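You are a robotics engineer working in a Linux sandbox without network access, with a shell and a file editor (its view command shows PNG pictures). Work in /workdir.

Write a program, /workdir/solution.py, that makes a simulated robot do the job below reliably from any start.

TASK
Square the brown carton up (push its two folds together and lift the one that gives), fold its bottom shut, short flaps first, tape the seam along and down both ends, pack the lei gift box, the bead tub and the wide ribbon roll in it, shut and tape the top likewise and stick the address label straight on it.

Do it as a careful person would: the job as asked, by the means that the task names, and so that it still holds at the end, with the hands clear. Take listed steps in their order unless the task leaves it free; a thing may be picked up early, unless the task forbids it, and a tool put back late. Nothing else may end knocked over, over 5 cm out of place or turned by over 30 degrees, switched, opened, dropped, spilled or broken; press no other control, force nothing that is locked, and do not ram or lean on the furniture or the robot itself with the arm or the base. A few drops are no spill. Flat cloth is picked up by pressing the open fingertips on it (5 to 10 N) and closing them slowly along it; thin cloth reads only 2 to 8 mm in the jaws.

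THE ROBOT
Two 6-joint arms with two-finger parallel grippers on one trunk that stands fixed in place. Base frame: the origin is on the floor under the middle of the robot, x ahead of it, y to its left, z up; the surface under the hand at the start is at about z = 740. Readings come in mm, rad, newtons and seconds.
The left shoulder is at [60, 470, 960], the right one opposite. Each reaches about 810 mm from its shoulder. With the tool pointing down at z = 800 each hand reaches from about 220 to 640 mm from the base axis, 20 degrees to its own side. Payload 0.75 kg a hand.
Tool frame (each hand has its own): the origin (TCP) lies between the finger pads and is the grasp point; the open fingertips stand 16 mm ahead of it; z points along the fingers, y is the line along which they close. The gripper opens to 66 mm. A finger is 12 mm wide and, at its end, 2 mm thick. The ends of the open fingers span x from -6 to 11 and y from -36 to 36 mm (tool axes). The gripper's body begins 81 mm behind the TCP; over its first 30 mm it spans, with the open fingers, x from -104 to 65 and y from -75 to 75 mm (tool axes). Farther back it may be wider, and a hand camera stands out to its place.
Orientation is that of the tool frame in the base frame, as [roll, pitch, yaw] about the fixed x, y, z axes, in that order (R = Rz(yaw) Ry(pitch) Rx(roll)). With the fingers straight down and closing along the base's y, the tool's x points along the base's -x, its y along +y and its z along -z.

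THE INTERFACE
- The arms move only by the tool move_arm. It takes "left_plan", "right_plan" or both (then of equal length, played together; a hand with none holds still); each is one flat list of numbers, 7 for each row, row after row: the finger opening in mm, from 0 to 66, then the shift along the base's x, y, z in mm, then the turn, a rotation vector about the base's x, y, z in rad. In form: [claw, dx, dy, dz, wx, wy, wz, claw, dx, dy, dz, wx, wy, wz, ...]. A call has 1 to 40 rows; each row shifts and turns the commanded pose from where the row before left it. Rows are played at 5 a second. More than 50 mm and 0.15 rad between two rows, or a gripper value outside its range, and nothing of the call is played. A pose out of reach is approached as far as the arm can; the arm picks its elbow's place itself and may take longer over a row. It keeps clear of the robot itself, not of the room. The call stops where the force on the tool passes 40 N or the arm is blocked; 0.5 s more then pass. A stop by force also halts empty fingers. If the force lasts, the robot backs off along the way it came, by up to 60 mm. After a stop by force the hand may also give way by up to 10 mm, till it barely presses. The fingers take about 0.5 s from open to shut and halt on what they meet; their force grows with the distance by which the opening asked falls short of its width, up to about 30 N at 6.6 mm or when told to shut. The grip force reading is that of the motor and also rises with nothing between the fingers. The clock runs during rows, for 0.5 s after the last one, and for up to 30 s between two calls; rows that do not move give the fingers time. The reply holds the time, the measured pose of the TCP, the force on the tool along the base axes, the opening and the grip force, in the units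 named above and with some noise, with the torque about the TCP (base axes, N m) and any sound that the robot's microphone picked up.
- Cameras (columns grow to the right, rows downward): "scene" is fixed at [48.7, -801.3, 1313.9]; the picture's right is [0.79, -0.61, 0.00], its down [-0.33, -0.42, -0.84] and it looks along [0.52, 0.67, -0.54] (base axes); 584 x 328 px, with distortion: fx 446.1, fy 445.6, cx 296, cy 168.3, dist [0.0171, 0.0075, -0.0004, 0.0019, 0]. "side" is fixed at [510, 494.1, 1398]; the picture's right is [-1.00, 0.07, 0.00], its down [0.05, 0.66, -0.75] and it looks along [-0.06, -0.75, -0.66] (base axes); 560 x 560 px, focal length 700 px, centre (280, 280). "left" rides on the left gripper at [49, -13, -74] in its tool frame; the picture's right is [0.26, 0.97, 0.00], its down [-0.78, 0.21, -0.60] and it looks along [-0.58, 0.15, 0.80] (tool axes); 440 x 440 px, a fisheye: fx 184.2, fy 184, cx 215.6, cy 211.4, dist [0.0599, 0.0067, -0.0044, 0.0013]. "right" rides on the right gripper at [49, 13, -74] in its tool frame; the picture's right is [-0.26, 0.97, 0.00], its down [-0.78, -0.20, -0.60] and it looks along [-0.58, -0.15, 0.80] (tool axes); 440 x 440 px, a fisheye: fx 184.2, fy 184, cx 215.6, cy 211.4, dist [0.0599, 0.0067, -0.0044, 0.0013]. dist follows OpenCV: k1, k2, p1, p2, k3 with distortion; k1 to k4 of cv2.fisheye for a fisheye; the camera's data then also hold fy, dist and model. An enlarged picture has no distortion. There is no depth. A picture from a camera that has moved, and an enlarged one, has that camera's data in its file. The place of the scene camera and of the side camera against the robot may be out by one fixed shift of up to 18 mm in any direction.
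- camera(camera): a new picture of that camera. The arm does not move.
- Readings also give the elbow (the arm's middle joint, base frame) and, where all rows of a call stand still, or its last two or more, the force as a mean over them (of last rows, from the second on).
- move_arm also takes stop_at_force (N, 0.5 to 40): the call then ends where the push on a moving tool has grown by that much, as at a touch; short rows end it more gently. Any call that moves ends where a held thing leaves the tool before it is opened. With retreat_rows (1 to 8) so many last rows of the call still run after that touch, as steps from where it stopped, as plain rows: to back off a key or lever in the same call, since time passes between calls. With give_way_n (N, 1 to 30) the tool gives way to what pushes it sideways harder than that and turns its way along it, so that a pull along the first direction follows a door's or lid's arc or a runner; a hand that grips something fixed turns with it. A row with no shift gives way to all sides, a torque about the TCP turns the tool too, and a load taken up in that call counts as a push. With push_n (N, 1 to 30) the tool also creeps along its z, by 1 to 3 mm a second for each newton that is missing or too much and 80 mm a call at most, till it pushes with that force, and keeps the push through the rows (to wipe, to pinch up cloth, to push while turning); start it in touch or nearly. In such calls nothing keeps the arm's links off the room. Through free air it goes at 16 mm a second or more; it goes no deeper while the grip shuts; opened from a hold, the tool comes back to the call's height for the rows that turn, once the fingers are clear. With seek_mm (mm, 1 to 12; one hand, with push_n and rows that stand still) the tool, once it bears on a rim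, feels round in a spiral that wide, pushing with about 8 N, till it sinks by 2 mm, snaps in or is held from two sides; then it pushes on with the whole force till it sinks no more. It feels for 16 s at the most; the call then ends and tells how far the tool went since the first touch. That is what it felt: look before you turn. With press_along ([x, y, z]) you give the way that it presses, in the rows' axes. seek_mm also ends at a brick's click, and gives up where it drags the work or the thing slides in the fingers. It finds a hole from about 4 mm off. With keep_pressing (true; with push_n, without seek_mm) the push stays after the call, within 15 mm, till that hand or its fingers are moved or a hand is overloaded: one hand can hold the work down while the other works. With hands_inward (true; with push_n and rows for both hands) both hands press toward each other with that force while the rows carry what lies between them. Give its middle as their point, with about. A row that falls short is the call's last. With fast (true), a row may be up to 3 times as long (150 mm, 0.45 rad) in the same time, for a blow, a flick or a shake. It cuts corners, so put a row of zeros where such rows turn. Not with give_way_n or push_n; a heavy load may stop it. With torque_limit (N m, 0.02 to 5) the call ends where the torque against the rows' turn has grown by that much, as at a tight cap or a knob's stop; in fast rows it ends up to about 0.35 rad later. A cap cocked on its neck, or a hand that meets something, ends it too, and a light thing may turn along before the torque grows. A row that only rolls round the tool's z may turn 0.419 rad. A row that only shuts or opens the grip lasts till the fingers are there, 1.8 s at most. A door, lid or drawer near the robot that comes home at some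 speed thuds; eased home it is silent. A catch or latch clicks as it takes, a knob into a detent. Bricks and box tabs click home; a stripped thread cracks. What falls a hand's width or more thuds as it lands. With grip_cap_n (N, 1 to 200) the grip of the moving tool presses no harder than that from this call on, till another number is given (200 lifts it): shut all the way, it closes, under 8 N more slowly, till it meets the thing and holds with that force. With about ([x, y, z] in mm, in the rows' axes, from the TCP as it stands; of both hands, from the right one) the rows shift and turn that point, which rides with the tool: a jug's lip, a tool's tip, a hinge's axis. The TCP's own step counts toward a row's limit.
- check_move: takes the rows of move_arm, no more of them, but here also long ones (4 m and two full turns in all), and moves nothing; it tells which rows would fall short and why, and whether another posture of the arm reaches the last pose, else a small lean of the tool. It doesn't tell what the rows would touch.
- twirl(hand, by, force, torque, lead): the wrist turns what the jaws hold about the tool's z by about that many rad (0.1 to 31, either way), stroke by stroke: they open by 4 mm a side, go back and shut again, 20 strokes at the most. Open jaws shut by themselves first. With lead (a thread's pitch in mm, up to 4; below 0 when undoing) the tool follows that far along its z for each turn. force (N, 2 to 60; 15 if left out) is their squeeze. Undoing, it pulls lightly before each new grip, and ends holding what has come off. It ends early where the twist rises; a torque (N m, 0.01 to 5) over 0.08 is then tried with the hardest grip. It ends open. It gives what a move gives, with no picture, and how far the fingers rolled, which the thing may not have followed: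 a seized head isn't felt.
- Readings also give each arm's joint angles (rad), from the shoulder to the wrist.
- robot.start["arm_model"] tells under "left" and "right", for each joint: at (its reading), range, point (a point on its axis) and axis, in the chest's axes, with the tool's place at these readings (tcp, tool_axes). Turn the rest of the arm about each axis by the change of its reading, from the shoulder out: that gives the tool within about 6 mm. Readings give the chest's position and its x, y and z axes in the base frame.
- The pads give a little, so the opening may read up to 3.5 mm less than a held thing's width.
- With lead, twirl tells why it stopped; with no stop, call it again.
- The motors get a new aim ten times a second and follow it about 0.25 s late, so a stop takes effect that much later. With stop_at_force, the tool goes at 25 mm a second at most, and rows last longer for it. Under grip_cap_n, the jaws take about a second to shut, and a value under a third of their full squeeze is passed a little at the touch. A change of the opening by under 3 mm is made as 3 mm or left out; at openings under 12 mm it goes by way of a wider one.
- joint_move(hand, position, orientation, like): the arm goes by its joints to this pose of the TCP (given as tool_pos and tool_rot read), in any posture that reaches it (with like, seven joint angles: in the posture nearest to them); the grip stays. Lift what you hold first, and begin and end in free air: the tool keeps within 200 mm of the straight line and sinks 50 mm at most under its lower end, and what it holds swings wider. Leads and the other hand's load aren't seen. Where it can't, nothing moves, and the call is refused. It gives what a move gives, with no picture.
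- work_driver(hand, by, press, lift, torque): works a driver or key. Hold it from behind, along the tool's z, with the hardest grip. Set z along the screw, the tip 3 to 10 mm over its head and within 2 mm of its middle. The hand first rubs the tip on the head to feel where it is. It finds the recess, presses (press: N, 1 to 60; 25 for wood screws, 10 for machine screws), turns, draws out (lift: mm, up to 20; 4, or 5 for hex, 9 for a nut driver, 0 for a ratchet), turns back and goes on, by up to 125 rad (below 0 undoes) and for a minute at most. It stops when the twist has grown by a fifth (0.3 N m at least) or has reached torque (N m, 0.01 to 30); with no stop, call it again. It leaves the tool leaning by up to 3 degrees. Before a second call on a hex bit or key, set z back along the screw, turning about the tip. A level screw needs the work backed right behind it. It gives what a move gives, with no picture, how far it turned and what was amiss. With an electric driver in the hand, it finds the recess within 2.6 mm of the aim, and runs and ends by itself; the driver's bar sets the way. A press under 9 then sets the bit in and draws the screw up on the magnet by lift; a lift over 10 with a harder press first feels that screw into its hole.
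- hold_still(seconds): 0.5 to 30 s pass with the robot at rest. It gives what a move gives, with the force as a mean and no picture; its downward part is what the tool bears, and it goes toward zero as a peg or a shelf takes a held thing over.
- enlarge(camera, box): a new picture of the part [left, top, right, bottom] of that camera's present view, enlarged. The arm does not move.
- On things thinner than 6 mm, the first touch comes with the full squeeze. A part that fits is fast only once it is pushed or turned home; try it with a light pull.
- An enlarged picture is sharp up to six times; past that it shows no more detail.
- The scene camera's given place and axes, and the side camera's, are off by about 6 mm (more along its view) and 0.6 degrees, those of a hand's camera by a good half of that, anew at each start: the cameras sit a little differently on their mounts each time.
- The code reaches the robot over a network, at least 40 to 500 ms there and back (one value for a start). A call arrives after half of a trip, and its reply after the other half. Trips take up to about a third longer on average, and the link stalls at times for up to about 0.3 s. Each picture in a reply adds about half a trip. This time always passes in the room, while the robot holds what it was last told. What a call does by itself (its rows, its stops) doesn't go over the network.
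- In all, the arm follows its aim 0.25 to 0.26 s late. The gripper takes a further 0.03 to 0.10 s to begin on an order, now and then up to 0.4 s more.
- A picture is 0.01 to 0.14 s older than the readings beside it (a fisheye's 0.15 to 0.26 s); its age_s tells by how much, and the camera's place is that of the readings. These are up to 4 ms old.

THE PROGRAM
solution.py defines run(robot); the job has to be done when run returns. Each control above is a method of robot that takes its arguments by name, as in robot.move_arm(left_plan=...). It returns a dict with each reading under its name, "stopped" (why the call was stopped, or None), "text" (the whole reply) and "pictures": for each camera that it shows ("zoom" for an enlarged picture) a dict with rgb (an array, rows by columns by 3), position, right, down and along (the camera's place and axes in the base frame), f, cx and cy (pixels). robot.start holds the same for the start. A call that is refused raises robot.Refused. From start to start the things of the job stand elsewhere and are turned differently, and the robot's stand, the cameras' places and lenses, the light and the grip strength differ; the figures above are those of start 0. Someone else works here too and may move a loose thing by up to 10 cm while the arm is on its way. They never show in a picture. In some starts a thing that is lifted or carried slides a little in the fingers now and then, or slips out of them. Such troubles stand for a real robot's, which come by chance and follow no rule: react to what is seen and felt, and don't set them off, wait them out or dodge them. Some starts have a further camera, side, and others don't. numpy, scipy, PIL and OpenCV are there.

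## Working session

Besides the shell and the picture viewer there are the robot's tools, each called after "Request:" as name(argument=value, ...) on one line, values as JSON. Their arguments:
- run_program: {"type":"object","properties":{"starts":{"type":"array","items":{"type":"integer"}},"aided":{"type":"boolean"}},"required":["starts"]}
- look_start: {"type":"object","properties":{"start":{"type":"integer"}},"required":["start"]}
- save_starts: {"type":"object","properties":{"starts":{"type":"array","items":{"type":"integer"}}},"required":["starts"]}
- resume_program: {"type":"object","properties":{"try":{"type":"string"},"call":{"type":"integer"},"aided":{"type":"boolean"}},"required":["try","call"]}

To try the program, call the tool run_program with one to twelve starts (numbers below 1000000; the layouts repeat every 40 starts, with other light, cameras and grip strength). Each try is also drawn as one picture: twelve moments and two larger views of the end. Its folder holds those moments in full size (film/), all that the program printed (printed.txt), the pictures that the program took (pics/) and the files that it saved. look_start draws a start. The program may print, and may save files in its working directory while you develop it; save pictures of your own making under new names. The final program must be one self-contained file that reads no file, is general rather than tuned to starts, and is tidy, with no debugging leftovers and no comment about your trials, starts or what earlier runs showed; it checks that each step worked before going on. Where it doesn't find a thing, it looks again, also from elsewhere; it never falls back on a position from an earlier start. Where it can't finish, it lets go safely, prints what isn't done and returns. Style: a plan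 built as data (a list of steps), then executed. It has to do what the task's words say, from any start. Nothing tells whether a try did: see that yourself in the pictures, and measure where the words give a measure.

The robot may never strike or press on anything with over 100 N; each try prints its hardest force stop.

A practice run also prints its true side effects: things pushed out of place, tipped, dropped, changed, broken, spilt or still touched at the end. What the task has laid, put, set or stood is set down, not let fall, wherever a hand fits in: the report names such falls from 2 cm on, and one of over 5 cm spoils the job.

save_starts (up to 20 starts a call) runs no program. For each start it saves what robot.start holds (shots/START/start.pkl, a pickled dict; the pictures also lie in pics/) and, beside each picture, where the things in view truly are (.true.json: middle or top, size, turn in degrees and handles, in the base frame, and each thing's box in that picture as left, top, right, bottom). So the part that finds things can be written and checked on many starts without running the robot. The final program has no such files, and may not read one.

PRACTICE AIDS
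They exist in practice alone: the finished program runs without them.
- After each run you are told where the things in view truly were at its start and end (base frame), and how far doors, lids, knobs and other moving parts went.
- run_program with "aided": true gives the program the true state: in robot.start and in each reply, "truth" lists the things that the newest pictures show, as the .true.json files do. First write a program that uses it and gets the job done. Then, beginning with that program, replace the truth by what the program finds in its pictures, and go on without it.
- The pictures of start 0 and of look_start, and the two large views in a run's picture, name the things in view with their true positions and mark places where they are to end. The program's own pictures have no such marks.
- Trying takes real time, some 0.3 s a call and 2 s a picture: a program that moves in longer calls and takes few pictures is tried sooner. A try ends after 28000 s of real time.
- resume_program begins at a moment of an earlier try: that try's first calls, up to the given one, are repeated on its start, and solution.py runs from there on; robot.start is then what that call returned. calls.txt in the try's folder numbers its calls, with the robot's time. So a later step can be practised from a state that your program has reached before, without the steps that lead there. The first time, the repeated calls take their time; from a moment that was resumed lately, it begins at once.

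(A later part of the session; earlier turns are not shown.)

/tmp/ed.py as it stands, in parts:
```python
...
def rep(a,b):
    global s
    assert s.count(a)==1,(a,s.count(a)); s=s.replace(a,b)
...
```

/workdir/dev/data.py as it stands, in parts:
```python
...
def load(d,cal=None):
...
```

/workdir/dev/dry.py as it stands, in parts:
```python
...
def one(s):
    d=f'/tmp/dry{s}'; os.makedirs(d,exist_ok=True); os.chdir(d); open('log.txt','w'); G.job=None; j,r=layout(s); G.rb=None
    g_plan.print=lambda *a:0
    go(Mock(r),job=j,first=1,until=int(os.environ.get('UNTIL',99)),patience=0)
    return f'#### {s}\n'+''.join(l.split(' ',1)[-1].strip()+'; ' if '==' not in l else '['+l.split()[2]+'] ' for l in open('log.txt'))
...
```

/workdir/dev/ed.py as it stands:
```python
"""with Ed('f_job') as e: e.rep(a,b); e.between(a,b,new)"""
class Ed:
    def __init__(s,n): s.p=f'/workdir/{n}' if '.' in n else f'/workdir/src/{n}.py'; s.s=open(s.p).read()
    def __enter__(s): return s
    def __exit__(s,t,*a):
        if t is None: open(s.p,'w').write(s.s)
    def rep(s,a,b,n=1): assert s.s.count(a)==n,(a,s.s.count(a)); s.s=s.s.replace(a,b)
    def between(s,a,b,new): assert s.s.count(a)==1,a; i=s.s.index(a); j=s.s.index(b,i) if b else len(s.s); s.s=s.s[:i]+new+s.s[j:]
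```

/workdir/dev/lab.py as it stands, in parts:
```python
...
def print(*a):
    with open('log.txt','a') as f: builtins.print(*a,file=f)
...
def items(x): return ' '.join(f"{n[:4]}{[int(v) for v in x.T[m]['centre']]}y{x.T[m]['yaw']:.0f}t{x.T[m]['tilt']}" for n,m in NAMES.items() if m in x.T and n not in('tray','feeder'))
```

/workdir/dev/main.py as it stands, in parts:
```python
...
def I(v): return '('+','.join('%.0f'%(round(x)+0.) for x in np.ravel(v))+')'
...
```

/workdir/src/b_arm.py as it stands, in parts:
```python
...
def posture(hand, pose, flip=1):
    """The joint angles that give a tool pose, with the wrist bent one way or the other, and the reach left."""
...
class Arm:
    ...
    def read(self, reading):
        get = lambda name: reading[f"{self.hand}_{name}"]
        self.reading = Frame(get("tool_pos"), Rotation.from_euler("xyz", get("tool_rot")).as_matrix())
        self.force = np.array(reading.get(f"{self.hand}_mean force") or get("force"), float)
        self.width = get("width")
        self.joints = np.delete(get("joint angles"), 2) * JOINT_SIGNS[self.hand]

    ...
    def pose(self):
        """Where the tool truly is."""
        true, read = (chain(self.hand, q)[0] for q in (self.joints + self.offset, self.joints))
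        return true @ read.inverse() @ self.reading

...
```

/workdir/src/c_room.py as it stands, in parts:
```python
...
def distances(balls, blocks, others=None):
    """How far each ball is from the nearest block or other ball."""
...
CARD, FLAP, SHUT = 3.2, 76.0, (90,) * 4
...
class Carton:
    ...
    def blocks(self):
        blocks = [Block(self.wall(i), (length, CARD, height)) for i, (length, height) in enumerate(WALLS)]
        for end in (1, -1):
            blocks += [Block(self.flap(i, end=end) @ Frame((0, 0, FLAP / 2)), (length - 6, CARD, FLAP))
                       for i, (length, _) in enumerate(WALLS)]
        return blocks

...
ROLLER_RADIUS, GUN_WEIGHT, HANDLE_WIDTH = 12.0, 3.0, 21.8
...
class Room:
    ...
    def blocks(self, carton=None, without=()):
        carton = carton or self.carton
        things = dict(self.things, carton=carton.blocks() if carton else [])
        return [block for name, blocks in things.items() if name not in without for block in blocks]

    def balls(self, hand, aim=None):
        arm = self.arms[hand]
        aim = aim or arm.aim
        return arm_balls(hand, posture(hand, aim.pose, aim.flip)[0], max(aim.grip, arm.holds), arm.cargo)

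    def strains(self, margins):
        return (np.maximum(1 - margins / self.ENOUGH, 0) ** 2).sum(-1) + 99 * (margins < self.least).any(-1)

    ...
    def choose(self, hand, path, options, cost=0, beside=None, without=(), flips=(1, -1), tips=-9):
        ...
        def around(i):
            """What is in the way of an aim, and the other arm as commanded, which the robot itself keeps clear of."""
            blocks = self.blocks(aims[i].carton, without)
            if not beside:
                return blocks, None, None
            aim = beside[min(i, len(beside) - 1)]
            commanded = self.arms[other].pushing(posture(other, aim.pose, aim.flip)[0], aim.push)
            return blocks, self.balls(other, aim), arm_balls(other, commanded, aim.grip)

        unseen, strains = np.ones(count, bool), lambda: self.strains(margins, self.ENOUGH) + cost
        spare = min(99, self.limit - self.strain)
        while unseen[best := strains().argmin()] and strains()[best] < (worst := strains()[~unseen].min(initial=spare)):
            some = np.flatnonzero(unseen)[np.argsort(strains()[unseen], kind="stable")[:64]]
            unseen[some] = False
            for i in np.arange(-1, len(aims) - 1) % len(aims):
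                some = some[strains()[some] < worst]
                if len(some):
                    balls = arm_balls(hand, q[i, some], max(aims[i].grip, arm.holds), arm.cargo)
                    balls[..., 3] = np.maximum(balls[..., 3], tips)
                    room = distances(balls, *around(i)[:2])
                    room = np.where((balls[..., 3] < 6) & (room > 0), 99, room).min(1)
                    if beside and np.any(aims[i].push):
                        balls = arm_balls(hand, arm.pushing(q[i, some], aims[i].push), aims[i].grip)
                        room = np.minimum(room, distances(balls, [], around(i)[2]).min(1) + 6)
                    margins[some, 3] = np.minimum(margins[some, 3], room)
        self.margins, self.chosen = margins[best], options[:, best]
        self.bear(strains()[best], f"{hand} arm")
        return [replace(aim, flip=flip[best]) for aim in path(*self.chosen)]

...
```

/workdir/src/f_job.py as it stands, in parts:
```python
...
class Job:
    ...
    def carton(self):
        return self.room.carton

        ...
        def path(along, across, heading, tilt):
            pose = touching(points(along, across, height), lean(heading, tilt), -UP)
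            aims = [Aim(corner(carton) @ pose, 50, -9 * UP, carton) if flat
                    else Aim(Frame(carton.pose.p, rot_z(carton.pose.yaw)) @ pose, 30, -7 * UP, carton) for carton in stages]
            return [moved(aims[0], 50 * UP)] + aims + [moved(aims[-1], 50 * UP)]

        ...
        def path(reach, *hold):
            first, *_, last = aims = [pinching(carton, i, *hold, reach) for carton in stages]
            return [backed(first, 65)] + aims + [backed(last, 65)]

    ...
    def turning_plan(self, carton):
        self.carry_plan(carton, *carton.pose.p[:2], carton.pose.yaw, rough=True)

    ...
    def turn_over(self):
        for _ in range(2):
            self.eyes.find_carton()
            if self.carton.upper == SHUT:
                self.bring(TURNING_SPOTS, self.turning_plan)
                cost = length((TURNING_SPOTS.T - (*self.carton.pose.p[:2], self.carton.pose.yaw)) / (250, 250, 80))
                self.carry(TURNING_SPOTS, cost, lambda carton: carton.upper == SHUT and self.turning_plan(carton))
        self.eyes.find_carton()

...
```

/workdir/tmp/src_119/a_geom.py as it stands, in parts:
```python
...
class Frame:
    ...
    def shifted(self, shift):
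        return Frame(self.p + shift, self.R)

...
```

```bash
cd /workdir && cat src/d_sight.py src/e_eyes.py
```

```text
from c_room import *
import cv2

# ---------------------------------------------------------------- the hand cameras


class View:
    """A hand camera's picture, with the posture that it was taken in."""

    def __init__(self, picture, arm):
        self.rgb, self.hand, self.joints = picture["rgb"], arm.hand, arm.joints
        self.focal, self.centre = vec(picture["f"], picture["fy"]), vec(picture["cx"], picture["cy"])
        self.lens = np.r_[picture["dist"][::-1], 1]
        axes = Rotation.from_matrix(np.column_stack([picture[name] for name in ("right", "down", "along")]))
        self.mount = chain(arm.hand, arm.joints)[0].inverse() @ Frame(picture["position"], axes.as_matrix())
        self.place(arm)

    def place(self, arm):
        self.pose = chain(arm.hand, self.joints + arm.offset)[0] @ self.mount @ arm.camera_error

    def pixels(self, at):
        own = (at - self.pose.p) @ self.pose.R
        off = length(own[..., :2]) + 1e-9
        angle = np.minimum(np.arctan2(off, own[..., 2]), 2)
        return self.centre + self.focal * own[..., :2] * (angle * np.polyval(self.lens, angle ** 2) / off)[..., None]

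    def rays(self, pixels):
        """The directions of pixels, in the camera's axes."""
        flat = (pixels - self.centre) / self.focal
        angle = off = length(flat)[..., None] + 1e-9
        for _ in range(10):
            angle = off / np.polyval(self.lens, angle ** 2)
        return np.concatenate([flat * np.sin(angle) / off, np.cos(angle)], -1)

    def sample(self, image, at):
        return cv2.remap(image, np.float32(self.pixels(at)), None, cv2.INTER_LINEAR)


def past_the_hand(views, hand):
    """The pixels of a camera that its own open hand does not hide."""
    brightest = np.percentile([view.rgb[..., 1] for view in views if view.hand == hand], 85, axis=0)
    return cv2.erode(np.uint8(brightest > 0.55 * np.percentile(brightest, 90)), np.ones((9, 9)))


def matched_rays(views):
    """For every detail that two views share: the views' numbers, and its direction in each."""
    sift, features, matches = cv2.SIFT_create(700, contrastThreshold=0.015, enable_precise_upscale=True), [], []
    clear = {hand: past_the_hand(views, hand) for hand in HANDS}
    for i, view in enumerate(views):
        keys, looks = sift.detectAndCompute(cv2.cvtColor(view.rgb, cv2.COLOR_RGB2GRAY), clear[view.hand])
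        if len(keys) < 8:
            continue
        rays, looks = view.rays(np.array([key.pt for key in keys])), np.sqrt(looks / looks.sum(1, keepdims=True))
        for j, other_rays, other_looks in features:
            unlike = 1 - looks @ other_looks.T
            nearest, (first, second) = unlike.argmin(1), np.partition(unlike, 1)[:, :2].T
            sure = (first < 0.64 * second) & (unlike.argmin(0)[nearest] == np.arange(len(nearest)))
            if sure.sum() >= 8:
                matches.append((np.full(sure.sum(), i), np.full(sure.sum(), j), rays[sure], other_rays[nearest[sure]]))
        features.append((i, rays, looks))
    if len(matches) < len(views):
        raise Trouble("the cameras show too few details")
    return [np.concatenate(column) for column in zip(*matches)]


def calibrate(arms, views):
    """Find the joints' offsets and the cameras' seats with which the rays to shared details meet."""
    first, second, first_rays, second_rays = matched_rays(views)
    likely = np.r_[np.full(6, 0.05), 3, 3, 7, np.full(3, 0.006)]
    numbers = {hand: [i for i, view in enumerate(views) if view.hand == hand] for hand in HANDS}
    joints, mounts = np.array([view.joints for view in views]), [view.mount for view in views]

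    def misses(guess):
        cameras = Frame([mount.p for mount in mounts], [mount.R for mount in mounts])
        for (hand, own), errors in zip(numbers.items(), guess.reshape(2, -1) * likely):
            arms[hand].offset, arms[hand].camera_error = errors[:6], Frame(errors[6:9], rot(errors[9:]))
            true = (chain(hand, joints[own] + errors[:6])[0] @ Frame(cameras.p[own], cameras.R[own])
                    @ arms[hand].camera_error)
            cameras.p[own], cameras.R[own] = true.p, true.R
        a, b = Frame(R=cameras.R[first]).way(first_rays), Frame(R=cameras.R[second]).way(second_rays)
        between = unit(cameras.p[second] - cameras.p[first] + 1e-6)
        planes = np.cross(between, a), np.cross(between, b)
        return (planes[0] * b).sum(1) / (length(np.hstack(planes)) + 1e-6)

    guess, pair = np.zeros(24), first * len(views) + second
    for scale in np.r_[np.geomspace(0.05, 0.002, 14), 0.002, 0.002]:
        miss = misses(guess)
        slopes = np.array([(misses(guess + 0.01 * step) - miss) / 0.01 for step in np.eye(24)])
        weight = 1 / (1 + (miss / scale) ** 2) ** 2
        weight *= (np.bincount(pair, weight) / np.maximum(np.bincount(pair), 12))[pair] / scale ** 2
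        guess -= np.linalg.solve((slopes * weight) @ slopes.T + np.eye(24), slopes @ (weight * miss) + guess)
    return np.sum(np.abs(misses(guess)) < 0.002)
from d_sight import *

# ---------------------------------------------------------------- finding things

LABEL = (114, 76)
# Hue (degrees) and depth of the colours, against the table's.
TINTS = {"brown": (-45, 0.12), "red": (-3, 0.24), "pink": (29, 0.12), "purple": (65, 0.16), "blue": (120, 0.08)}
FACES = np.array([[0, 1, 3, 2], [4, 5, 7, 6], [0, 1, 5, 4], [2, 3, 7, 6], [0, 2, 6, 4], [1, 3, 7, 5]])
CELL = 4
TABLE_MAP = points(np.arange(140, 820, CELL)[:, None], np.arange(-900, 500, CELL), TABLE_Z)


def solid(size, middle=(0, 0, 0), round=False):
    return Block(Frame(middle), size, round)


def posed(pose, blocks):
    return [replace(block, pose=pose @ block.pose) for block in blocks]


@dataclass
class Shape:
    """A thing's colour, its middle's height over the table, the turns to try, and how well it has to fit."""
    colour: str
    height: float
    yaws: tuple
    good: float
    parts: list          # what has the colour
    blanks: list = ()    # what lies on or beside that without it
    bulk: list = ()      # what else the arms have to keep clear of

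    def at(self, pose):
        return posed(pose, self.parts), posed(pose, self.blanks)


SHAPES = {
    "carton": Shape("brown", 6, range(-180, 0, 10), 0.86, [solid((372, 251, 8))]),
    "gift box": Shape("purple", 23, range(-180, 0, 10), 0.55, [solid((125, 52, 38))]),
    "bead tub": Shape("blue", 27, [0], 0.45, [solid((48, 48, 46), round=True)], [solid((39, 39, 1), 23 * UP, True)]),
    "ribbon roll": Shape("pink", 24, [0], 0.4, [solid((52, 52, 40), round=True)], [solid((52, 52, 1), 20 * UP, True)]),
    "label": Shape("dark", 75, range(0, 360, 10), 0.55, [solid((118, 120, 75), (26, 0, -37))], [solid((*LABEL, 1))],
                   [solid((*LABEL, 1))]),
    "gun": Shape("red", 29, range(0, 360, 10), 0.7,
                 [solid((128, 19, 30), (-88.5, -17, 0)), solid((73, 73, 1), (35.5, 8.5, 26), True)], [],
                 [solid((108, 108, 56), GUN_ROLL, True), solid((64, 44, 56), ROLLER - (20, -10, 0))]),
    "table": Shape("table", 0, np.arange(-8, 8.5, 0.5), 0, [solid((16, 900, 0), (8, 0, 0))],
                   [solid((16, 900, 0), (-8, 0, 0))], [solid((800, 2000, 40), (400, 0, -20))]),
    "leaflet": Shape("paper", 0, range(-24, 25, 2), 0, [solid((24, 420, 0), (12, 0, 0))],
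                     [solid((24, 420, 0), (-12, 0, 0))], [Block(Frame((70, 0, 130), rot_y(27)), (8, 440, 300))])}


def outlines(block):
    """A block's faces as rows of points, close enough together to follow the lens."""
    if block.round:
        rims = [block.pose((rot_z(np.arange(0, 360, 18))[..., 0] + z * UP) * block.size / 2) for z in (-1, 1)]
        return rims + list(np.stack(rims + [np.roll(rim, 1, 0) for rim in rims[::-1]], 1))
    corners = block.corners()[FACES]
    return np.linspace(corners, np.roll(corners, -1, 1), 6, endpoint=False, axis=2).reshape(6, -1, 3)


def silhouettes(views, parts, blanks=()):
    faces = [(face, paint) for paint, blocks in ((1, parts), (0, blanks)) for b in blocks for face in outlines(b)]
    corners, ends = np.concatenate([face for face, _ in faces]), np.cumsum([len(face) for face, _ in faces])
    for view in views:
        mask, pixels = np.zeros(view.rgb.shape[:2], np.uint8), np.int32(view.pixels(corners) * 16)
        for (face, paint), end in zip(faces, ends):
            cv2.fillPoly(mask, [pixels[end - len(face):end]], paint, shift=4)
        yield mask


def climb(score, steps):
    """The values near zero with the best score, found by ever shorter steps."""
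    best = np.zeros(len(steps))
    top, random = score(best), np.random.default_rng(0)
    for scale in (8, 4, 4, 2, 2, 1, 1, 0.5):
        ways = np.vstack([np.eye(len(steps)), unit(random.normal(size=(5, len(steps))))]) * steps * scale
        for step in np.stack([ways, -ways], 1).reshape(-1, len(steps)):
            while step.any() and (tried := score(best + step)) > top:
                best, top = best + step, tried
    return best


class Eyes:
    """Finds the things by laying their shapes over the hand cameras' pictures, and enters them in the room."""

    seen_from = None, None   # where the hands were when the carton was last seen
    seen_flaps = Carton.upper

    def __init__(self, arms, room):
        self.arms, self.room = arms, room
        self.white, self.clear, self.poses = {}, {}, {}

    # ------------------------------------------------------------ pictures

    def snap(self, *hands):
        self.arms.rest(0.5)
        return [View(self.arms.robot.camera(camera=hand)["pictures"][hand], self.arms[hand]) for hand in hands]

    def look_at(self, at, distance, hands=HANDS, attempt=0, facing=None):
        """Pictures of a place from above, facing away from the shoulder if not told how; each attempt tries another side."""
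        def path(heading, tilt, roll, far):
            return [Aim(placed(points(49 - 0.2 * far, 0, far - 74), at, lean(heading, tilt, roll)), 66)]

        aims, sides = {}, range(-45, 46, 15) if facing is None else (-30, 0, 30)
        swing, tilt, roll, far = grid(sides, range(0 if facing is None else 20, 51, 10), range(-150, 181, 30), (0.9, 1, 1.15))
        cost = abs(swing - (0, 30, -30)[attempt % 3]) / 100 + abs(tilt - 30) / 60 + abs(roll) / 150 + abs(far - 1)
        for hand in hands:
            heading = bearing(at - SHOULDER[hand]) if facing is None else facing
            aims[hand] = self.room.choose(hand, path, np.array([heading + swing, tilt, roll, far * distance]), cost,
                                          list(aims.values()), tips=20)[0]
        self.room.travel(**aims)
        return self.snap(*hands)

    def look_round(self, seed):
        """Pictures from many postures, all high above the table's near half."""
        room, views, random = self.room, [], np.random.default_rng(seed)
        room.things["unseen"] = [solid((820, 2000, 80), (600, 0, 780)), solid((400, 2000, 280), (790, 0, 870))]
        for flip in [1] * 7 + [-1] * 6 + [1] * 7:
            aims = {}
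            with suppress(Trouble):
                for hand, side in zip(HANDS, (1, -1)):
                    options = random.uniform((280, 30, 870, -180, 0, -180), (520, 420, 1060, 180, 70, 180), (200, 6)).T
                    aims[hand] = room.choose(
                        hand, lambda x, y, z, *way: [Aim(Frame(points(x, side * y - 110, z), lean(*way)), 66)],
                        options, np.arange(200) / 1e4, list(aims.values()) or None, flips=[flip])[0]
                room.travel(**aims)
                views += self.snap(*HANDS)
        del room.things["unseen"]
        return views

    # ------------------------------------------------------------ colours and shapes

    def balance(self, views):
        """Learn how each camera shows the table, and what its hand hides."""
        table = points(*grid(range(320, 600, 15), range(-600, 300, 15)), TABLE_Z)[None]
        for hand in HANDS:
            seen = np.concatenate([view.sample(view.rgb, table)[0] for view in views if view.hand == hand])
            low, high = seen.min(1), seen.max(1)
            self.white[hand] = np.median(seen[(low > 100) & (high < 250) & (low > 0.75 * high)], 0)
            self.clear[hand] = past_the_hand(views, hand)

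    def tint(self, view):
        """Each pixel's colour as a complex number, which is zero for the table's, and its brightness."""
        red, green, blue = rgb = np.moveaxis(np.float32(view.rgb / self.white[view.hand]), -1, 0)
        return ((red - green) + 1j * (blue - green)) / (rgb.sum(0) + 0.05), rgb.max(0)

    def likeness(self, view, colour):
        """For each pixel: up to 1 where it shows a colour, down to -1 where not, 0 where that is unknown."""
        tint, light = self.tint(view)
        rosy, pale = np.clip(20 * (tint.real + tint.imag), -1, 1), (abs(tint) < 0.08) & (light > 0.5)
        if colour == "dark":
            like = ((0.72 - light) * 4 - 15 * np.maximum(abs(tint) - 0.06, 0)) * self.clear[view.hand]
        elif colour == "table":
            like = (light - 1 - 0.75 * rosy) * pale
        elif colour == "paper":
            like = np.where(view.rgb.min(-1) > 245, 0.4, rosy * pale)
        elif colour == "white":
            like = -self.likeness(view, "brown") * self.clear[view.hand]
        elif colour == "any":
            like = (abs(tint) / 0.05 - 1) * (light > 0.5)
        else:
            hue, depth = TINTS[colour]
            tint = tint * np.exp(-1j * np.radians(hue)) / depth
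            like = 2 * (tint.real - 2.5 * np.maximum(abs(tint.imag) - 0.12 * abs(tint), 0)) - 1
            like *= (light > 0.15) & ((light > 0.5) | (like > 0))
        return np.float32(np.clip(like, -1, 1))

    def mapped(self, views, colour, height):
        """How much each place on the table shows a colour."""
        seen = np.array([view.sample(self.likeness(view, colour), TABLE_MAP + height * UP) for view in views])
        return seen.clip(-(colour not in TINTS)).sum(0) / ((seen != 0).sum(0) + len(views) / 10)

    def search(self, views, name, near=0, within=np.inf):
        """The pose in which a shape best covers its colour on a map of the table."""
        shape, found = SHAPES[name], []
        seen = self.mapped(views, shape.colour, shape.height)
        reach = max(length(block.corners()).max() for block in shape.parts) // CELL * CELL
        cells = points(*np.meshgrid(*[np.arange(-reach, reach + 1, CELL)] * 2, indexing="ij"), 0)
        for yaw in shape.yaws:
            stencil = np.zeros(cells.shape[:2])
            for weight, blocks in zip((1, -1), shape.at(Frame(R=rot_z(yaw)))):
                for block in blocks:
                    outside = block.distance(cells + (weight > 0) * block.pose.p * UP)
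                    stencil += (weight - stencil) * np.clip(1 - outside / CELL, 0, 1)
            match = cv2.filter2D(seen, -1, stencil / abs(stencil).sum(), borderType=cv2.BORDER_CONSTANT)
            match -= length(TABLE_MAP - near) > within
            found.append((match.max(), TABLE_MAP.reshape(-1, 3)[match.argmax()], yaw))
        _, at, yaw = max(found, key=lambda entry: entry[0])
        return Frame(at + shape.height * UP, rot_z(yaw))

    def fit(self, views, colour, model, steps, doubt=np.inf):
        """The values with which model(*values) best covers a colour, and how well it does so (0 to 1)."""
        likes = [self.likeness(view, colour) for view in views]

        def score(values):
            masks = silhouettes(views, *model(*values))
            cover = sum(cv2.mean(like, mask)[0] * cv2.countNonZero(mask) for like, mask in zip(likes, masks))
            return cover - 20 * np.sum((values / doubt) ** 2)

        values, right, wrong = climb(score, steps), 0, 30
        for like, mask in zip(likes, silhouettes(views, *model(*values))):
            beside = cv2.dilate(mask, np.ones((15, 15))) > mask
            right += np.sum(like[mask > 0] > 0)
            wrong += np.sum(like[mask > 0] < 0) + np.sum(like[beside] > 0)
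        note("fit", views, model(*values), right / (right + wrong))
        return values, right / (right + wrong)

    # ------------------------------------------------------------ the things

    def put(self, name, pose):
        self.poses[name] = pose
        self.room.things[name] = posed(pose, [*SHAPES[name].parts, *SHAPES[name].bulk])

    def locate(self, views, name, guess):
        """Enter a thing where it is seen near a guess; tells whether it is."""
        shape = SHAPES[name]
        pose = lambda x, y, yaw: guess @ Frame((x, y, 0), rot_z(yaw))
        values, quality = self.fit(views, shape.colour, lambda *v: shape.at(pose(*v)), (1, 1, (len(shape.yaws) > 1) / 2))
        note("locate", name, pose(*values), quality)
        if quality > shape.good:
            self.put(name, pose(*values))
        return quality > shape.good

    def survey(self):
        views = []
        for attempt in range(3):
            views += self.look_round(attempt)
            calibrate(self.arms, views)
            for arm in self.arms.arm.values():
                arm.rebase()
            if self.find_all(views):
                return
        raise Trouble("not all the things are to be seen")

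    def find_all(self, views):
        for view in views:
            view.place(self.arms[view.hand])
        self.balance(views)
        for name in ("carton", "gun", "label", "gift box", "bead tub", "ribbon roll"):
            guess = self.search(views, name)
            apart = lambda view: length(view.pose.p - guess.p) + 2 * length(view.pixels(guess.p) - view.centre * (1, 0.6))
            if not self.locate(sorted(views, key=apart)[:6], name, guess):
                return False
        flat, gift, things = self.poses["carton"], self.poses["gift box"], self.room.things
        self.room.carton = Carton(flat, 2).set_down(flat @ Frame(R=rot_x(90)))
        self.put("table", self.search(views, "table", flat.p - (180, 0, 0), 130))
        self.put("leaflet", self.search(views, "leaflet", flat.p + (250, 0, 0), 170))
        toward_tub = np.sign(gift.inverse()(self.poses["bead tub"].p)[1])
        things["tray"] = posed(gift, [solid((196, 166, 12), (0, 40 * toward_tub, -17))])
        known = np.min([block.distance(TABLE_MAP) for block in self.room.blocks(without=("table",))], 0) < 70
        others = (self.mapped(views, "any", 10) > 0.5) & ~known & (self.poses["table"].inverse()(TABLE_MAP)[..., 0] > 20)
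        things["others"] = [solid((rows * CELL, columns * CELL, 100), TABLE_MAP[top + rows // 2, left + columns // 2])
                            for left, top, columns, rows, area in cv2.connectedComponentsWithStats(np.uint8(others))[2][1:]
                            if area > 60]
        return True

    def confirm(self, name, hand):
        """A thing's pose, seen from close by. If it is not about where it was, it is sought and the step begun anew."""
        old, aim = self.poses[name], self.arms[hand].aim
        if not self.locate(self.snap(hand), name, old) or length(self.poses[name].p - old.p) > 30:
            self.seek(name, hand)
            if length(self.poses[name].p - old.p) > 30 or abs(wrap(self.poses[name].yaw - old.yaw, 180)) > 20:
                raise Trouble(f"the {name} was not where it had been")
            self.room.travel(**{hand: aim})
        return self.poses[name]

    def seek(self, name, hand):
        old, views, turns = self.poses[name], [], len(SHAPES[name].yaws) > 1
        for attempt in range(4):
            views += self.look_at(old.p, 260 + 30 * attempt, [hand], attempt)
            guess = self.search(views, name, old.p, 150 + 80 * attempt)
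            if attempt and self.locate(views, name, Frame(guess.p + (old.p - guess.p) * UP, guess.R if turns else old.R)):
                return
        raise Trouble(f"the {name} is not to be seen")

    def see_carton(self, views, old, rigid=False, hidden_by=()):
        """The carton as some pictures show it, and how well it fits them."""
        lying = abs(old.pose.R[2, 2]) < 0.5

        def carton(x, y, yaw, angle, *flaps):
            new = replace(old, pose=Frame(old.pose.p + (x, y, 0), rot_z(yaw) @ old.pose.R),
                          upper=tuple(np.add(old.upper, flaps)))
            return new.opened(max(old.angle + angle, 2)) if lying else replace(new, angle=old.angle + angle)

        limp, loose = SHUT not in (old.upper, old.lower), old.upper != SHUT and not lying
        values, quality = self.fit(views, "brown", lambda *v: [carton(*v).blocks() + list(hidden_by)],
                                   [2, 2, 1, limp and not rigid] + [2 * (loose and not rigid)] * 4, [60] * 4 + [20] * 4)
        note("carton", carton(*values), quality)
        return carton(*values), quality

    def place_carton(self, views):
        """Enter the carton as it is seen. It is also tried with its flaps as they were at the last look,
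        and, where it is not as it was left, turned on the brownest place."""
        old = self.room.carton
        fits = [self.see_carton(views, old)]
        if SHUT not in (old.upper, self.seen_flaps) and np.abs(np.subtract(old.upper, self.seen_flaps)).max() > 20:
            carton, quality = self.see_carton(views, replace(fits[0][0], upper=self.seen_flaps))
            fits.append((carton, quality - 0.01))
        if max(quality for _, quality in fits) < 0.93:
            brown = cv2.blur(self.mapped(views, "brown", old.pose.p[2] - TABLE_Z), (50, 50))
            at = (*TABLE_MAP.reshape(-1, 3)[brown.argmax(), :2], old.pose.p[2])
            fits += [self.see_carton(views, replace(old, pose=Frame(at, rot_z(turn) @ old.pose.R))) for turn in (-55, 0, 55)]
        carton, quality = max(fits, key=lambda fit: fit[1])
        if quality > SHAPES["carton"].good:
            self.room.carton, self.seen_flaps = carton, carton.upper
            self.seen_from = [self.arms[hand].aim for hand in HANDS]
        return quality > SHAPES["carton"].good

    def find_carton(self):
        """Look at the carton, unless the hands have not moved since the last look."""
        views = []
        for attempt in range(3):
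            if all(aim is self.arms[hand].aim for aim, hand in zip(self.seen_from, HANDS)):
                return
            views += self.look_at(self.room.carton.pose.p, 340, attempt=attempt)
            if self.place_carton(views[-4:]):
                return
        raise Trouble("the carton does not look as it should")

    def sees_tape(self):
        """Whether the seam, and both ends below it, are everywhere redder than the card on either side."""
        box = self.room.carton.pose
        views = self.look_at(box(-50, 0, 0), 320, ["left"]) + self.look_at(box(200, 0, 0), 220, ["right"], 0, box.yaw + 150)
        self.place_carton(views)
        box, down, across = self.room.carton.pose, vec(12, 26, 40)[:, None], vec(-15, -9, 9, 15, -46, -38, 38, 46)
        faces = [(box(0, across, TOP)[None] + box.way(np.linspace(-102, 102, 14), 0, 0)[:, None], views),
                 (box(-END, across, TOP - down), views[:1]), (box(END, across, TOP - down), views[1:])]
        redder = []
        for places, some in faces:
            red = np.array([view.sample(cv2.blur(self.tint(view)[0].real, (3, 3)), places) for view in some])
            redder += list(np.max(red[..., :4].mean(-1) - np.median(red[..., 4:], -1), 0))
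        note("tape", 1000 * np.array(redder))
        return min(redder) > 0.015

    def sees_label(self, goal):
        """Whether the label lies about straight at a place."""
        label = lambda x, y, yaw: [posed(goal @ Frame((x, y, 0), rot_z(yaw)), [solid((*LABEL, 1))])]
        values, quality = self.fit(self.look_at(goal.p, 240, ["right"]), "white", label, (1, 1, 0.5))
        note("label", values, quality)
        return quality > 0.5 and abs(values[2]) < 10

    def feeder_light(self):
        """How bright the place is where the label lies on its feeder."""
        view, = self.snap("left")
        places = self.poses["label"](*grid(range(0, 50, 8), range(-24, 25, 8)), 0)
        return np.median(view.sample(self.tint(view)[1], places[None]))

    def gun_in_hand(self, old):
        """How the gun sits in the fingers now."""
        view, = self.snap("right")
        tool = view.pose @ (view.mount @ self.arms["right"].camera_error).inverse()
        pose = lambda *v: old @ placed(GUN_GRIP, GUN_GRIP + v[:3], rot(np.radians(v[3:])))
        values, quality = self.fit([view], "red", lambda *v: SHAPES["gun"].at(tool @ pose(*v)), np.full(6, 0.4), 3)
        note("gun", pose(*values), quality)
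        if quality < SHAPES["gun"].good:
            raise Trouble("the gun is not in the hand")
        return pose(*values)
```

```bash
cd /workdir && cat dry.sh dev/main.py tmp/full.py sum.sh step.sh logs.sh; ls dev; cat dev/dry*.py | head -150
```

```text
#!/bin/bash
python3 dev/dry.py "$@" | sed 's/pin -*0.0 -2.0 5 5.0 3.0; //;s/bend [^;]*; //g;s/roll [^;]*; //g;s/spot bring ([^)]*,0) [^;]*; //g' | if [ -z "$TIGHT" ]; then sed 's/tight [^;]*; //g'; else cat; fi | cut -c1-2500
"""runs the real plan with logging and checkpoints"""
import os
os.environ.setdefault('OPENBLAS_NUM_THREADS','1')
import sys,pickle,builtins,warnings,time,copy,traceback; sys.path.insert(0,'/workdir/src'); warnings.simplefilter('ignore')
from g_plan import *
import g_plan,b_arm
from PIL import Image
np.set_printoptions(precision=1,suppress=True,linewidth=200); cv2.setNumThreads(1)
G=type('G',(),dict(see=False,echo=False,job=None))
def I(v): return '('+','.join('%.0f'%(round(x)+0.) for x in np.ravel(v))+')'
def log(*a):
    with open('log.txt','a') as f: print(G.rb.n,*a,file=f)
    if G.echo: print(*a)
class Spy:
    def __init__(s,robot,n=0): s.rb=robot; s.start=robot.start; s.n=n; s.Refused=robot.Refused; s.T={}; s.r=robot.start; s.fresh=True
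    def __getattr__(s,name):
        if name.startswith('__'): raise AttributeError(name)
        def f(**k):
            s.n+=1; r=getattr(s.rb,name)(**k)
            if 'truth' in r and r.get('pictures'):
                if s.fresh: s.T={}
                s.T.update({t['name']:t for t in r['truth']}); s.fresh=False
            if 'left_tool_pos' in r and not r.get('pictures'):
                s.r=r; s.fresh=True
                with open('track.pkl','ab') as fh: pickle.dump((s.n,name,{k:v for k,v in r.items() if k not in('truth','text')},{h:(a.aim.pose,a.aim.push,a.aim.grip,a.offset,a.command,a.contact) for h,a in G.job.arms.arm.items()}),fh)
            for key in r:
                if 'sound' in key: log('SOUND',r[key])
            if r.get('stopped'): log('STOP',r['stopped'][:110])
            return r
        return f
NAMES={'gift box':'lei gift box','bead tub':'bead tub','ribbon roll':'wide ribbon roll','label':'address label','gun':'red tape gun'}
def flaps(T): return ' '.join(e[0].upper()+I([T.get(f'brown carton {w} {e} flap',{}).get('now',999) for w in ws]).replace('999','?') for e,ws in(('bottom',('front','right','back','left')),('top',('back','right','front','left'))))
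def cerr(c,T):
    f=T.get('brown carton'); w=[T.get(f'brown carton {n} wall') for n in('left','right')]
    return ('err'+I([*min((c.wall(i).p-f['centre'] for i in(0,2)),key=length),wrap(c.pose.yaw-f['yaw'],180)]) if f else '')+' a'+I([x['now'] for x in w if x][:1])+' '+flaps(T)
def proj(c,P):
    Q=np.asarray(P,float)-c['position']; return vec(c['cx'],c['cy'])+c['f']*vec(Q@c['right'],Q@c['down'])/(Q@c['along'])
def zoom(cam,P,half):
    c=G.cams[cam]; u,v=proj(c,P); h=c['f']*half/length(P-c['position']); W,H={'scene':(584,328),'side':(560,560)}[cam]; w=h*W/H; u=np.clip(u,w,W-w); v=np.clip(v,h,H-h)
    r=G.rb.enlarge(camera=cam,box=[max(0,int(u-w)),max(0,int(v-h)),min(W,int(u+w)),min(H,int(v+h))]); Image.fromarray(r['pictures']['zoom']['rgb']).save(f'p{G.rb.n:04d}.png')
def hook(kind,*a):
    T=G.rb.T; j=G.job
    if kind=='fit':
        views,model,q=a; out=[]
        for v,m in list(zip(views,silhouettes(views,*model)))[-3:]:
            im=v.rgb.copy(); im[cv2.dilate(m,np.ones((3,3)))>m]=(0,255,0); out.append(im)
        Image.fromarray(np.hstack(out)).save(f'f{G.rb.n:04d}.jpg',quality=88)
        pickle.dump(dict(views=[{k:x for k,x in v.__dict__.items() if k!='rgb'} for v in views],T=T,carton=j.carton,poses=j.eyes.poses),open(f'f{G.rb.n:04d}.pkl','wb'))
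    elif kind=='locate':
        t=T.get(NAMES.get(a[0])); log(' ',a[0],I(a[1].p[:2]),I(a[1].yaw),'q%.2f'%a[2],t and 'err'+I([*(a[1].p-t['centre']),wrap(a[1].yaw-t['yaw'],90)*(len(SHAPES[a[0]].yaws)>1),t['tilt']]))
    elif kind=='carton':
        c,q=a; e=cerr(c,T)
        log(' ',sys._getframe(3).f_code.co_name[:4],I([*c.pose.p[:2],c.pose.yaw]),'a%.0f'%c.angle,I(c.upper),'q%.2f'%q,e)
    elif kind=='gun':
        t=T.get('red tape gun'); P=j.arms['right'].pose@a[0]; log('   held',I(a[0](ROLLER)),'q%.2f'%a[1],t and 'err'+I(P.p-t['centre'])+I(P(-94.5,-17,0)-t['handles'][0]))
    elif kind=='see':
        if G.see:
            zoom('side' if 'side' in G.cams else 'scene',j.carton.pose.p+30*UP,230 if 'side' in G.cams else 190); log('   see',cerr(j.carton,G.rb.T))
    elif kind=='trouble':
        log('TROUBLE',a[0],[f'{f.name}:{f.lineno}' for f in traceback.extract_tb(a[0].__traceback__)[1:]],getattr(j.room,'margins','') if 'room' in str(a[0]) else ''); G.troubles+=1
        if G.cams and j.carton: zoom('side' if 'side' in G.cams else 'scene',j.carton.pose.p+30*UP,260)
        if G.troubles>G.patience: raise KeyboardInterrupt
    else: log('  ',kind,*[I(x) if isinstance(x,np.ndarray) else round(x,1) if isinstance(x,float) else x for x in a])
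b_arm.HOOK[0]=hook
_init=View.__init__
def init(s,*a): _init(s,*a); s.n=G.rb.n if G.job else 0
View.__init__=init
_choose,_spot=Room.choose,Room.best_spot
def choose(s,hand,*a,**k):
    o=_choose(s,hand,*a,**k)
    if not G.spot and s.margins.min()<2: log('   tight',sys._getframe(1).f_code.co_name,hand,I(s.chosen),o[0].flip,I(s.margins))
    return o
def spot(s,plan,*a):
    G.spot=True; t=time.process_time(); why={}
    def p(*x):
        try: plan(*x)
        except Trouble as e:
            f=[f for f in traceback.extract_tb(e.__traceback__) if 'f_job' in f.filename][-1]; why.setdefault(f'{f.name}:{f.lineno}'+(str(e)[4:6]+str(s.margins.argmin()) if 'arm' in str(e) else ''),[]).append((-round(s.strain),I(x))); raise
    try:
        try: o=_spot(s,p,*a)
        except Trouble: log({k:(len(v),max(v)) for k,v in why.items()}); raise
        s.strain=0; plan(*o); log('   spot',sys._getframe(1).f_code.co_name,I(o),'s%.1f %.0fs'%(s.strain,time.process_time()-t)); return o
    finally: G.spot=False
_way=Room.way
def way(s,hand,aim,others):
    for w,a in(('from',s.arms[hand].aim),('to',aim)):
        b=s.balls(hand,replace(a,grip=aim.grip)); b[:,3]=np.minimum(b[:,3],10); D={n:distances(b,k)+b[:,3] for n,k in dict(s.things,carton=s.carton.blocks() if s.carton else []).items() if k and n not in('table','robot','unseen')}
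        D={n:(round(d.min()),int(d.argmin())) for n,d in D.items() if d.min()<17}
        if D: log('   near',w,hand,[f.name for f in traceback.extract_stack() if 'f_job' in f.filename][-2:],D)
    try: return _way(s,hand,aim,others)
    except Trouble:
        for a in(s.arms[hand].aim,aim):
            b=s.balls(hand,replace(a,grip=aim.grip)); D={n:distances(b,k) for n,k in dict(s.things,carton=s.carton.blocks() if s.carton else []).items() if k}; D['arm']=distances(b,PLATFORM[1:],others)
            log('   noway',hand,I(a.pose.p),I(np.degrees(posture(hand,a.pose,a.flip)[0])),{n:(round(d.min()),int(d.argmin())) for n,d in D.items() if d.min()<15})
        raise
Room.way=way
Room.choose,Room.best_spot,G.spot=choose,spot,False
def save(k):
    j=G.job; rb=j.arms.robot; j.arms.robot=None; pickle.dump((k,j,G.cams),open(f'ck_{rb.n}.pkl','wb')); j.arms.robot=rb
def go(robot,frm=None,until=99,see=False,patience=6,job=None,first=0):
    G.see,G.patience,G.troubles=see,patience,0
    if frm:
        k,job,G.cams=pickle.load(open(f'/workdir/runs/{frm[0]}/ck_{frm[1]}.pkl','rb')); G.rb=job.arms.robot=Spy(robot,frm[1]); first=first or k
    else:
        G.rb=Spy(robot); job=job or Job(G.rb); job.arms.robot=G.rb
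        G.cams={c:{k:v for k,v in p.items() if k!='rgb'} for c,p in robot.start.get('pictures',{}).items() if c in('side','scene')}
    G.job=job
    try:
        for k in range(first,min(until,len(PLAN))):
            log('==',k,PLAN[k][0],'t%.0f'%G.rb.r['time'],time.strftime('%H:%M'))
            if not attempt(job,*PLAN[k]): log('GAVE UP'); return
            save(k+1)
        log('END t%.0f'%G.rb.r['time'],time.strftime('%H:%M'))
    except KeyboardInterrupt: log('ABORT')
    except Exception: log('CRASH',[f"{f.name}:{f.lineno}" for f in traceback.extract_tb(sys.exc_info()[2])],repr(sys.exc_info()[1]))
def ctx(robot,frm):
    G.see,G.patience,G.troubles=True,0,0
    G.k,job,G.cams=pickle.load(open(f'/workdir/runs/{frm[0]}/ck_{frm[1]}.pkl','rb')); G.rb=job.arms.robot=Spy(robot,frm[1]); G.job=job
    return job
def guarded(f):
    def g(robot):
        try: f(robot)
        except Exception: log('CRASH',[f"{f.name}:{f.lineno}" for f in traceback.extract_tb(sys.exc_info()[2])],repr(sys.exc_info()[1]))
    return g
import sys; sys.path.insert(0,'/workdir/dev')
import main
def run(robot): main.go(robot, see=True, until=99, patience=2)
#!/bin/bash
# sum.sh RUN : troubles, stops, sounds and results per start
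for d in runs/$1_*; do echo "## $d"; awk '/==/{s=$3} /TROUBLE|STOP|SOUND|CRASH|GAVE|END| tape \(| label \(.*\) [0-9]/{print "["s"]",$0}' $d/log.txt | sed -E "s/ +/ /g;s/'//g" | cut -c1-190; done; date
#!/bin/bash
# step.sh RUN_startS first last [exclude]
awk -v a=$2 -v b=$3 '/==/{s=$3} s>=a&&s<=b' runs/$1/log.txt | grep -Ev "${4:-^$}" | awk '/held/{h=$3; next} {print $0, h; h=""}' | sed -E "s/ +/ /g;s/ [BT]\([-01?,]*\)//g;s/q0\./q/;s/'//g" | cut -c1-170
#!/bin/bash
# logs.sh RUN [grep -v pattern]
for d in runs/$1*; do echo "## $d"; grep -Ev "${2:-^$}" $d/log.txt | sed -E 's/ +/ /g;s/ [BT]\([0?,]*\)//g' | cut -c1-230; done; date
__pycache__
data.py
dry.py
ed.py
exp.py
g.py
ident.py
jerr.py
kin.py
lab.py
lay.py
main.py
mock.py
pics.py
sfm.py
sfm2.py
spot.py
spot2.py
spots.py
t_cal.py
t_col.py
t_edge.py
t_find.py
t_gun.py
t_gun2.py
t_plan.py
t_pv.py
t_rich.py
t_rich2.py
top.py
trk.py
"""the plan on a kinematic stand-in with surveyed layouts"""
from main import *
import glob,multiprocessing as mp
class Mock:
    class Refused(Exception): pass
    def __init__(s,r): s.start=s.r=dict(r,stopped=None); s.r.pop('pictures',0)
    def move_arm(s,**k):
        for h,a in G.job.arms.arm.items():
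            if h+'_plan' not in k and k.get('hand')!=h: continue
            q=a.q-a.offset; P=chain(h,q)[0]; s.r[h+'_tool_pos']=P.p; s.r[h+'_tool_rot']=Rotation.from_matrix(P.R).as_euler('xyz'); s.r[h+'_joint angles']=np.insert(q*JOINT_SIGNS[h],2,0); s.r[h+'_width']=max(a.aim.grip,a.holds)
        s.r['time']+=0.8+max(len(k.get(h+'_plan',[])) for h in HANDS)/35
        return dict(s.r)
    joint_move=move_arm
    def hold_still(s,seconds): s.r['time']+=seconds; return dict(s.r)
def layout(s):
    f=f'/workdir/tmp/lay{s}.pkl'
    if not os.path.exists(f):
        from data import load
        Vs,arms,T=load(f'/workdir/runs/109_start{s}'); b_arm.HOOK[0]=lambda *a:0; j=Job(Mock(Vs[-1].r))
        for h in HANDS: j.arms[h].offset,j.arms[h].camera_error=arms[h].offset,arms[h].camera_error; j.arms[h].rebase()
        assert j.eyes.find_all(Vs); j.gun_home=j.eyes.poses['gun']; j.arms.robot=None; pickle.dump((j,Vs[-1].r),open(f,'wb')); b_arm.HOOK[0]=hook
    return pickle.load(open(f,'rb'))
Eyes.snap=lambda s,*h:[]
Eyes.see_carton=lambda s,v,*a,**k:(s.room.carton,1)
Eyes.sees_tape=lambda s:not(s.look_at(s.room.carton.pose(-50,0,0),320,['left'])+s.look_at(s.room.carton.pose(200,0,0),220,['right'],0,s.room.carton.pose.yaw+150)+(log('cam',I(s.room.carton.pose.inverse()(s.arms['right'].pose(49,13,-74))),I(s.room.chosen)) or []))
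Eyes.sees_label=lambda s,g:not s.look_at(g.p,240,['right'])
_loc=Eyes.locate; Eyes.locate=lambda s,v,*a:_loc(s,v,*a) if v else True
Eyes.confirm=lambda s,n,h:s.poses[n]
Eyes.gun_in_hand=lambda s,o:o
Eyes.feeder_light=lambda s:0.5+0.5*(s.arms['left'].aim.grip>0)
_sq=Arms.squeeze
def sq(s,h,f=200):
    _sq(s,h,f); L=sys._getframe(1).f_locals; return L['item'].size[1] if 'item' in L else HANDLE_WIDTH
Arms.squeeze=sq
_pin=Job.pin_plan
def pin(s,c):
    p,*r=_pin(s,c); return (lambda a,u,f=0,down=0:p(a,u+3*(down==4),f,down),*r)
Job.pin_plan=pin
_order=Arm.order
def order(s,aim):
    q=s.q; o=_order(s,aim); bad=(s.motors<JOINT_RANGE[:,0])|(s.motors>JOINT_RANGE[:,1])
    if (abs(q-s.q).max()>0.5 or bad.any()) and G.__dict__.get('w')!=G.rb.n and sys._getframe(1).f_code.co_name!='swing': G.w=G.rb.n; log('   BAD',s.hand,I(np.degrees(q)),I(np.degrees(s.q)),[f'{f.name}:{f.lineno}' for f in traceback.extract_stack()[-4:-2]])
    return o
Arm.order=order
def one(s):
    d=f'/tmp/dry{s}'; os.makedirs(d,exist_ok=True); os.chdir(d); open('log.txt','w'); G.job=None; j,r=layout(s); G.rb=None
    g_plan.print=lambda *a:0
    go(Mock(r),job=j,first=1,until=int(os.environ.get('UNTIL',99)),patience=0)
    return f'#### {s}\n'+''.join(l.split(' ',1)[-1].strip()+'; ' if '==' not in l else '['+l.split()[2]+'] ' for l in open('log.txt'))
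if __name__=='__main__':
    for o in mp.Pool(2).imap(one,sys.argv[1:]): print(o)
```

```bash
cd /workdir && PYTHONPATH=dev python3 - <<'E'
from ed import *
with Ed('c_room') as e:
    e.rep("around(i)[2]).min(1) + 6)","around(i)[2]).min(1) - 6)")
    e.rep("self.strains(margins, self.ENOUGH) + cost","self.strains(margins) + cost")
E
python3 - <<'E'
s=open('/workdir/dev/dry.py').read()
s=s.replace("return L['item'].size[1] if 'item' in L else HANDLE_WIDTH","return L['item'].size[1] if 'item' in L else 3 if sys._getframe(1).f_code.co_name=='pinch' else HANDLE_WIDTH")
open('/workdir/dev/dry.py','w').write(s)
E
time ./dry.sh 0 11
```

```text
#### 0
[1] [2] spot bring (445,-270,-106,1) s0.0 0s; [3] spot bring (400,-200,-90,1) s3.4 2s; noway right (258,-315,861) (64,-12,159,103,-34,-47) {'robot': (14, 60), 'arm': (14, 60)}; noway right (283,-293,1039) (38,-33,129,0,54,0) {}; TROUBLE the right arm finds no free way ['stand_on_end:460', 'bring:282', 'find_carton:315', 'look_at:111', 'travel:287', 'way:90', 'way:276']; ABORT; 
#### 11
[1] [2] spot bring (455,-270,-105,1) s0.0 1s; [3] spot bring (460,-275,-80,1) s2.6 2s; spot carry (350,-200,-62) s2.5 9s; [4] lag 0.0 0.0; lag 0.0 0.0; [5] spot bring (360,-200,-53,1) s2.8 18s; [6] lag 0.0; [7] cam (322,-85,169) (97,30,0,220); [8] spot bring (340,-200,-80,1) s0.7 3s; spot carry (380,-275,-70) s4.4 5s; {'carry_plan:434le2': (343, (-101, '(500,-250,-70)')), 'keep_free:136': (281, (-102, '(500,-175,-90)')), 'carry_plan:434ri2': (8, (-104, '(440,-300,-70)')), 'carry_plan:434le0': (60, (-116, '(500,-300,-90)')), 'carry_plan:434ri0': (1, (-119, '(480,-275,-60)'))}; TROUBLE there is no free place on the table ['turn_over:470', 'carry:445', 'spot:80', 'best_spot:241']; ABORT; 
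real	1m13.998s
user	1m32.659s
sys	0m0.575s
```

```bash
cd /workdir && diff <(sed -n '/def turn_over/,/folding the flaps/p' tmp/src_119/f_job.py) <(sed -n '/def turn_over/,/folding the flaps/p' src/f_job.py); PYTHONPATH=dev python3 - <<'E'
from ed import *
with Ed('f_job') as e:
    e.rep("lambda carton: carton.upper == SHUT and self.turning_plan(carton))","lambda carton: carton.pose.R[2, 2] < -0.5 or self.turning_plan(carton))")
E
cat /tmp/dry0/log.txt | cut -c1-220; ls /tmp/dry0
```

```text
4,8c4,7
<             cost = length((TURNING_SPOTS.T - (*self.carton.pose.p[:2], self.carton.pose.yaw)) / (250, 250, 80))
<             if self.carton.pose.R[2, 2] < 0.5:
<                 self.carry(TURNING_SPOTS, cost, lambda carton: None)
<             elif self.carton.upper == SHUT:
<                 self.carry(TURNING_SPOTS, cost, self.turning_plan)
---
>             if self.carton.upper == SHUT:
>                 self.bring(TURNING_SPOTS, self.turning_plan)
>                 cost = length((TURNING_SPOTS.T - (*self.carton.pose.p[:2], self.carton.pose.yaw)) / (250, 250, 80))
>                 self.carry(TURNING_SPOTS, cost, lambda carton: carton.upper == SHUT and self.turning_plan(carton))
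0 == 1 make room beside the carton t246 08:39
7 == 2 square the carton up t265 08:39
8    spot bring (445,-270,-106,1) s0.0 0s
13    spot bring (445,-270,-106,0) s0.0 0s
13    spot bring (445,-270,-106,0) s4.9 5s
13    tight pin_plan left (95,1) 1 (33,9,2,21)
19    pin -0.0 -2.0 5 5.0 3.0
28    tight inside_plan left (95,70,52,20) 1 (42,14,0,-1)
37 == 3 stand it bottom up t381 08:40
37    spot bring (400,-200,-90,1) s3.4 2s
37    tight slide_plan right (44,-20,50,180) -1 (341,14,12,-2)
46    noway right (258,-315,861) (64,-12,159,103,-34,-47) {'robot': (14, 60), 'arm': (14, 60)}
46    noway right (283,-293,1039) (38,-33,129,0,54,0) {}
46 TROUBLE the right arm finds no free way ['stand_on_end:460', 'bring:282', 'find_carton:315', 'look_at:111', 'travel:287', 'way:90', 'way:276'] 
46 ABORT
ck_100.pkl
ck_102.pkl
ck_107.pkl
ck_137.pkl
ck_151.pkl
ck_160.pkl
ck_177.pkl
ck_185.pkl
ck_200.pkl
ck_214.pkl
ck_225.pkl
ck_227.pkl
ck_236.pkl
ck_238.pkl
ck_249.pkl
ck_258.pkl
ck_265.pkl
ck_273.pkl
ck_279.pkl
ck_287.pkl
ck_299.pkl
ck_30.pkl
ck_322.pkl
ck_339.pkl
ck_344.pkl
ck_348.pkl
ck_349.pkl
ck_352.pkl
ck_36.pkl
ck_363.pkl
ck_37.pkl
ck_371.pkl
ck_378.pkl
ck_379.pkl
ck_46.pkl
ck_52.pkl
ck_53.pkl
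ck_58.pkl
ck_59.pkl
ck_63.pkl
ck_7.pkl
ck_78.pkl
ck_79.pkl
ck_81.pkl
ck_95.pkl
ck_97.pkl
ck_98.pkl
log.txt
track.pkl
```

```bash
cd /workdir && cat > tmp/t2.py <<'E'
import sys; sys.path.insert(0,'/workdir/dev')
from dry import *
import dry,main
_w=main._way
def w(s,hand,aim,others):
    try: return _w(s,hand,aim,others)
    except Trouble:
        rb=s.arms.robot; s.arms.robot=None; pickle.dump((s,hand,aim,others),open('/workdir/tmp/noway.pkl','wb')); s.arms.robot=rb; raise
main._way=w
os.environ['UNTIL']='4'
print(one(sys.argv[1]))
E
python3 tmp/t2.py 0 >/dev/null; cat > tmp/t3.py <<'E'
import sys; sys.path.insert(0,'/workdir/dev')
from main import *
s,hand,aim,others=pickle.load(open('/workdir/tmp/noway.pkl','rb'))
arm=s.arms[hand]; print(arm.aim.pose.R, arm.aim.grip, aim.grip)
for d in [(0,0,0),(0,0,20),(0,0,50),(0,0,100),(0,0,150),(0,0,200),(0,-30,100)]:
    a=Aim(arm.aim.pose.shifted(d),66,flip=arm.aim.flip); b=s.balls(hand,a); b[:,3]=np.maximum(b[:,3],10)
    D={n:distances(b,k) for n,k in dict(s.things,carton=s.carton.blocks()).items() if k}; D['arm']=distances(b,[],others)
    print(d,I(np.degrees(posture(hand,a.pose,a.flip)[0])),{n:(round(d.min()),int(d.argmin())) for n,d in D.items() if d.min()<30})
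E
python3 tmp/t3.py
```

```text
[[-0.8 -0.   0.6]
 [ 0.1  1.   0.1]
 [-0.6  0.1 -0.8]] 40 66
(0, 0, 0) (64,-12,159,103,-34,-47) {'robot': (14, 60), 'carton': (13, 6)}
(0, 0, 20) (64,-18,158,112,-36,-59) {'robot': (14, 36), 'carton': (2, 4)}
(0, 0, 50) (64,-25,155,123,-41,-73) {'robot': (14, 36), 'carton': (-1, 0)}
(0, 0, 100) (64,-33,149,134,-50,-89) {}
(0, 0, 150) (64,-37,141,140,-59,-99) {}
(0, 0, 200) (64,-39,132,144,-67,-106) {}
(0, -30, 100) (58,-40,152,137,-48,-97) {'robot': (14, 58)}
```

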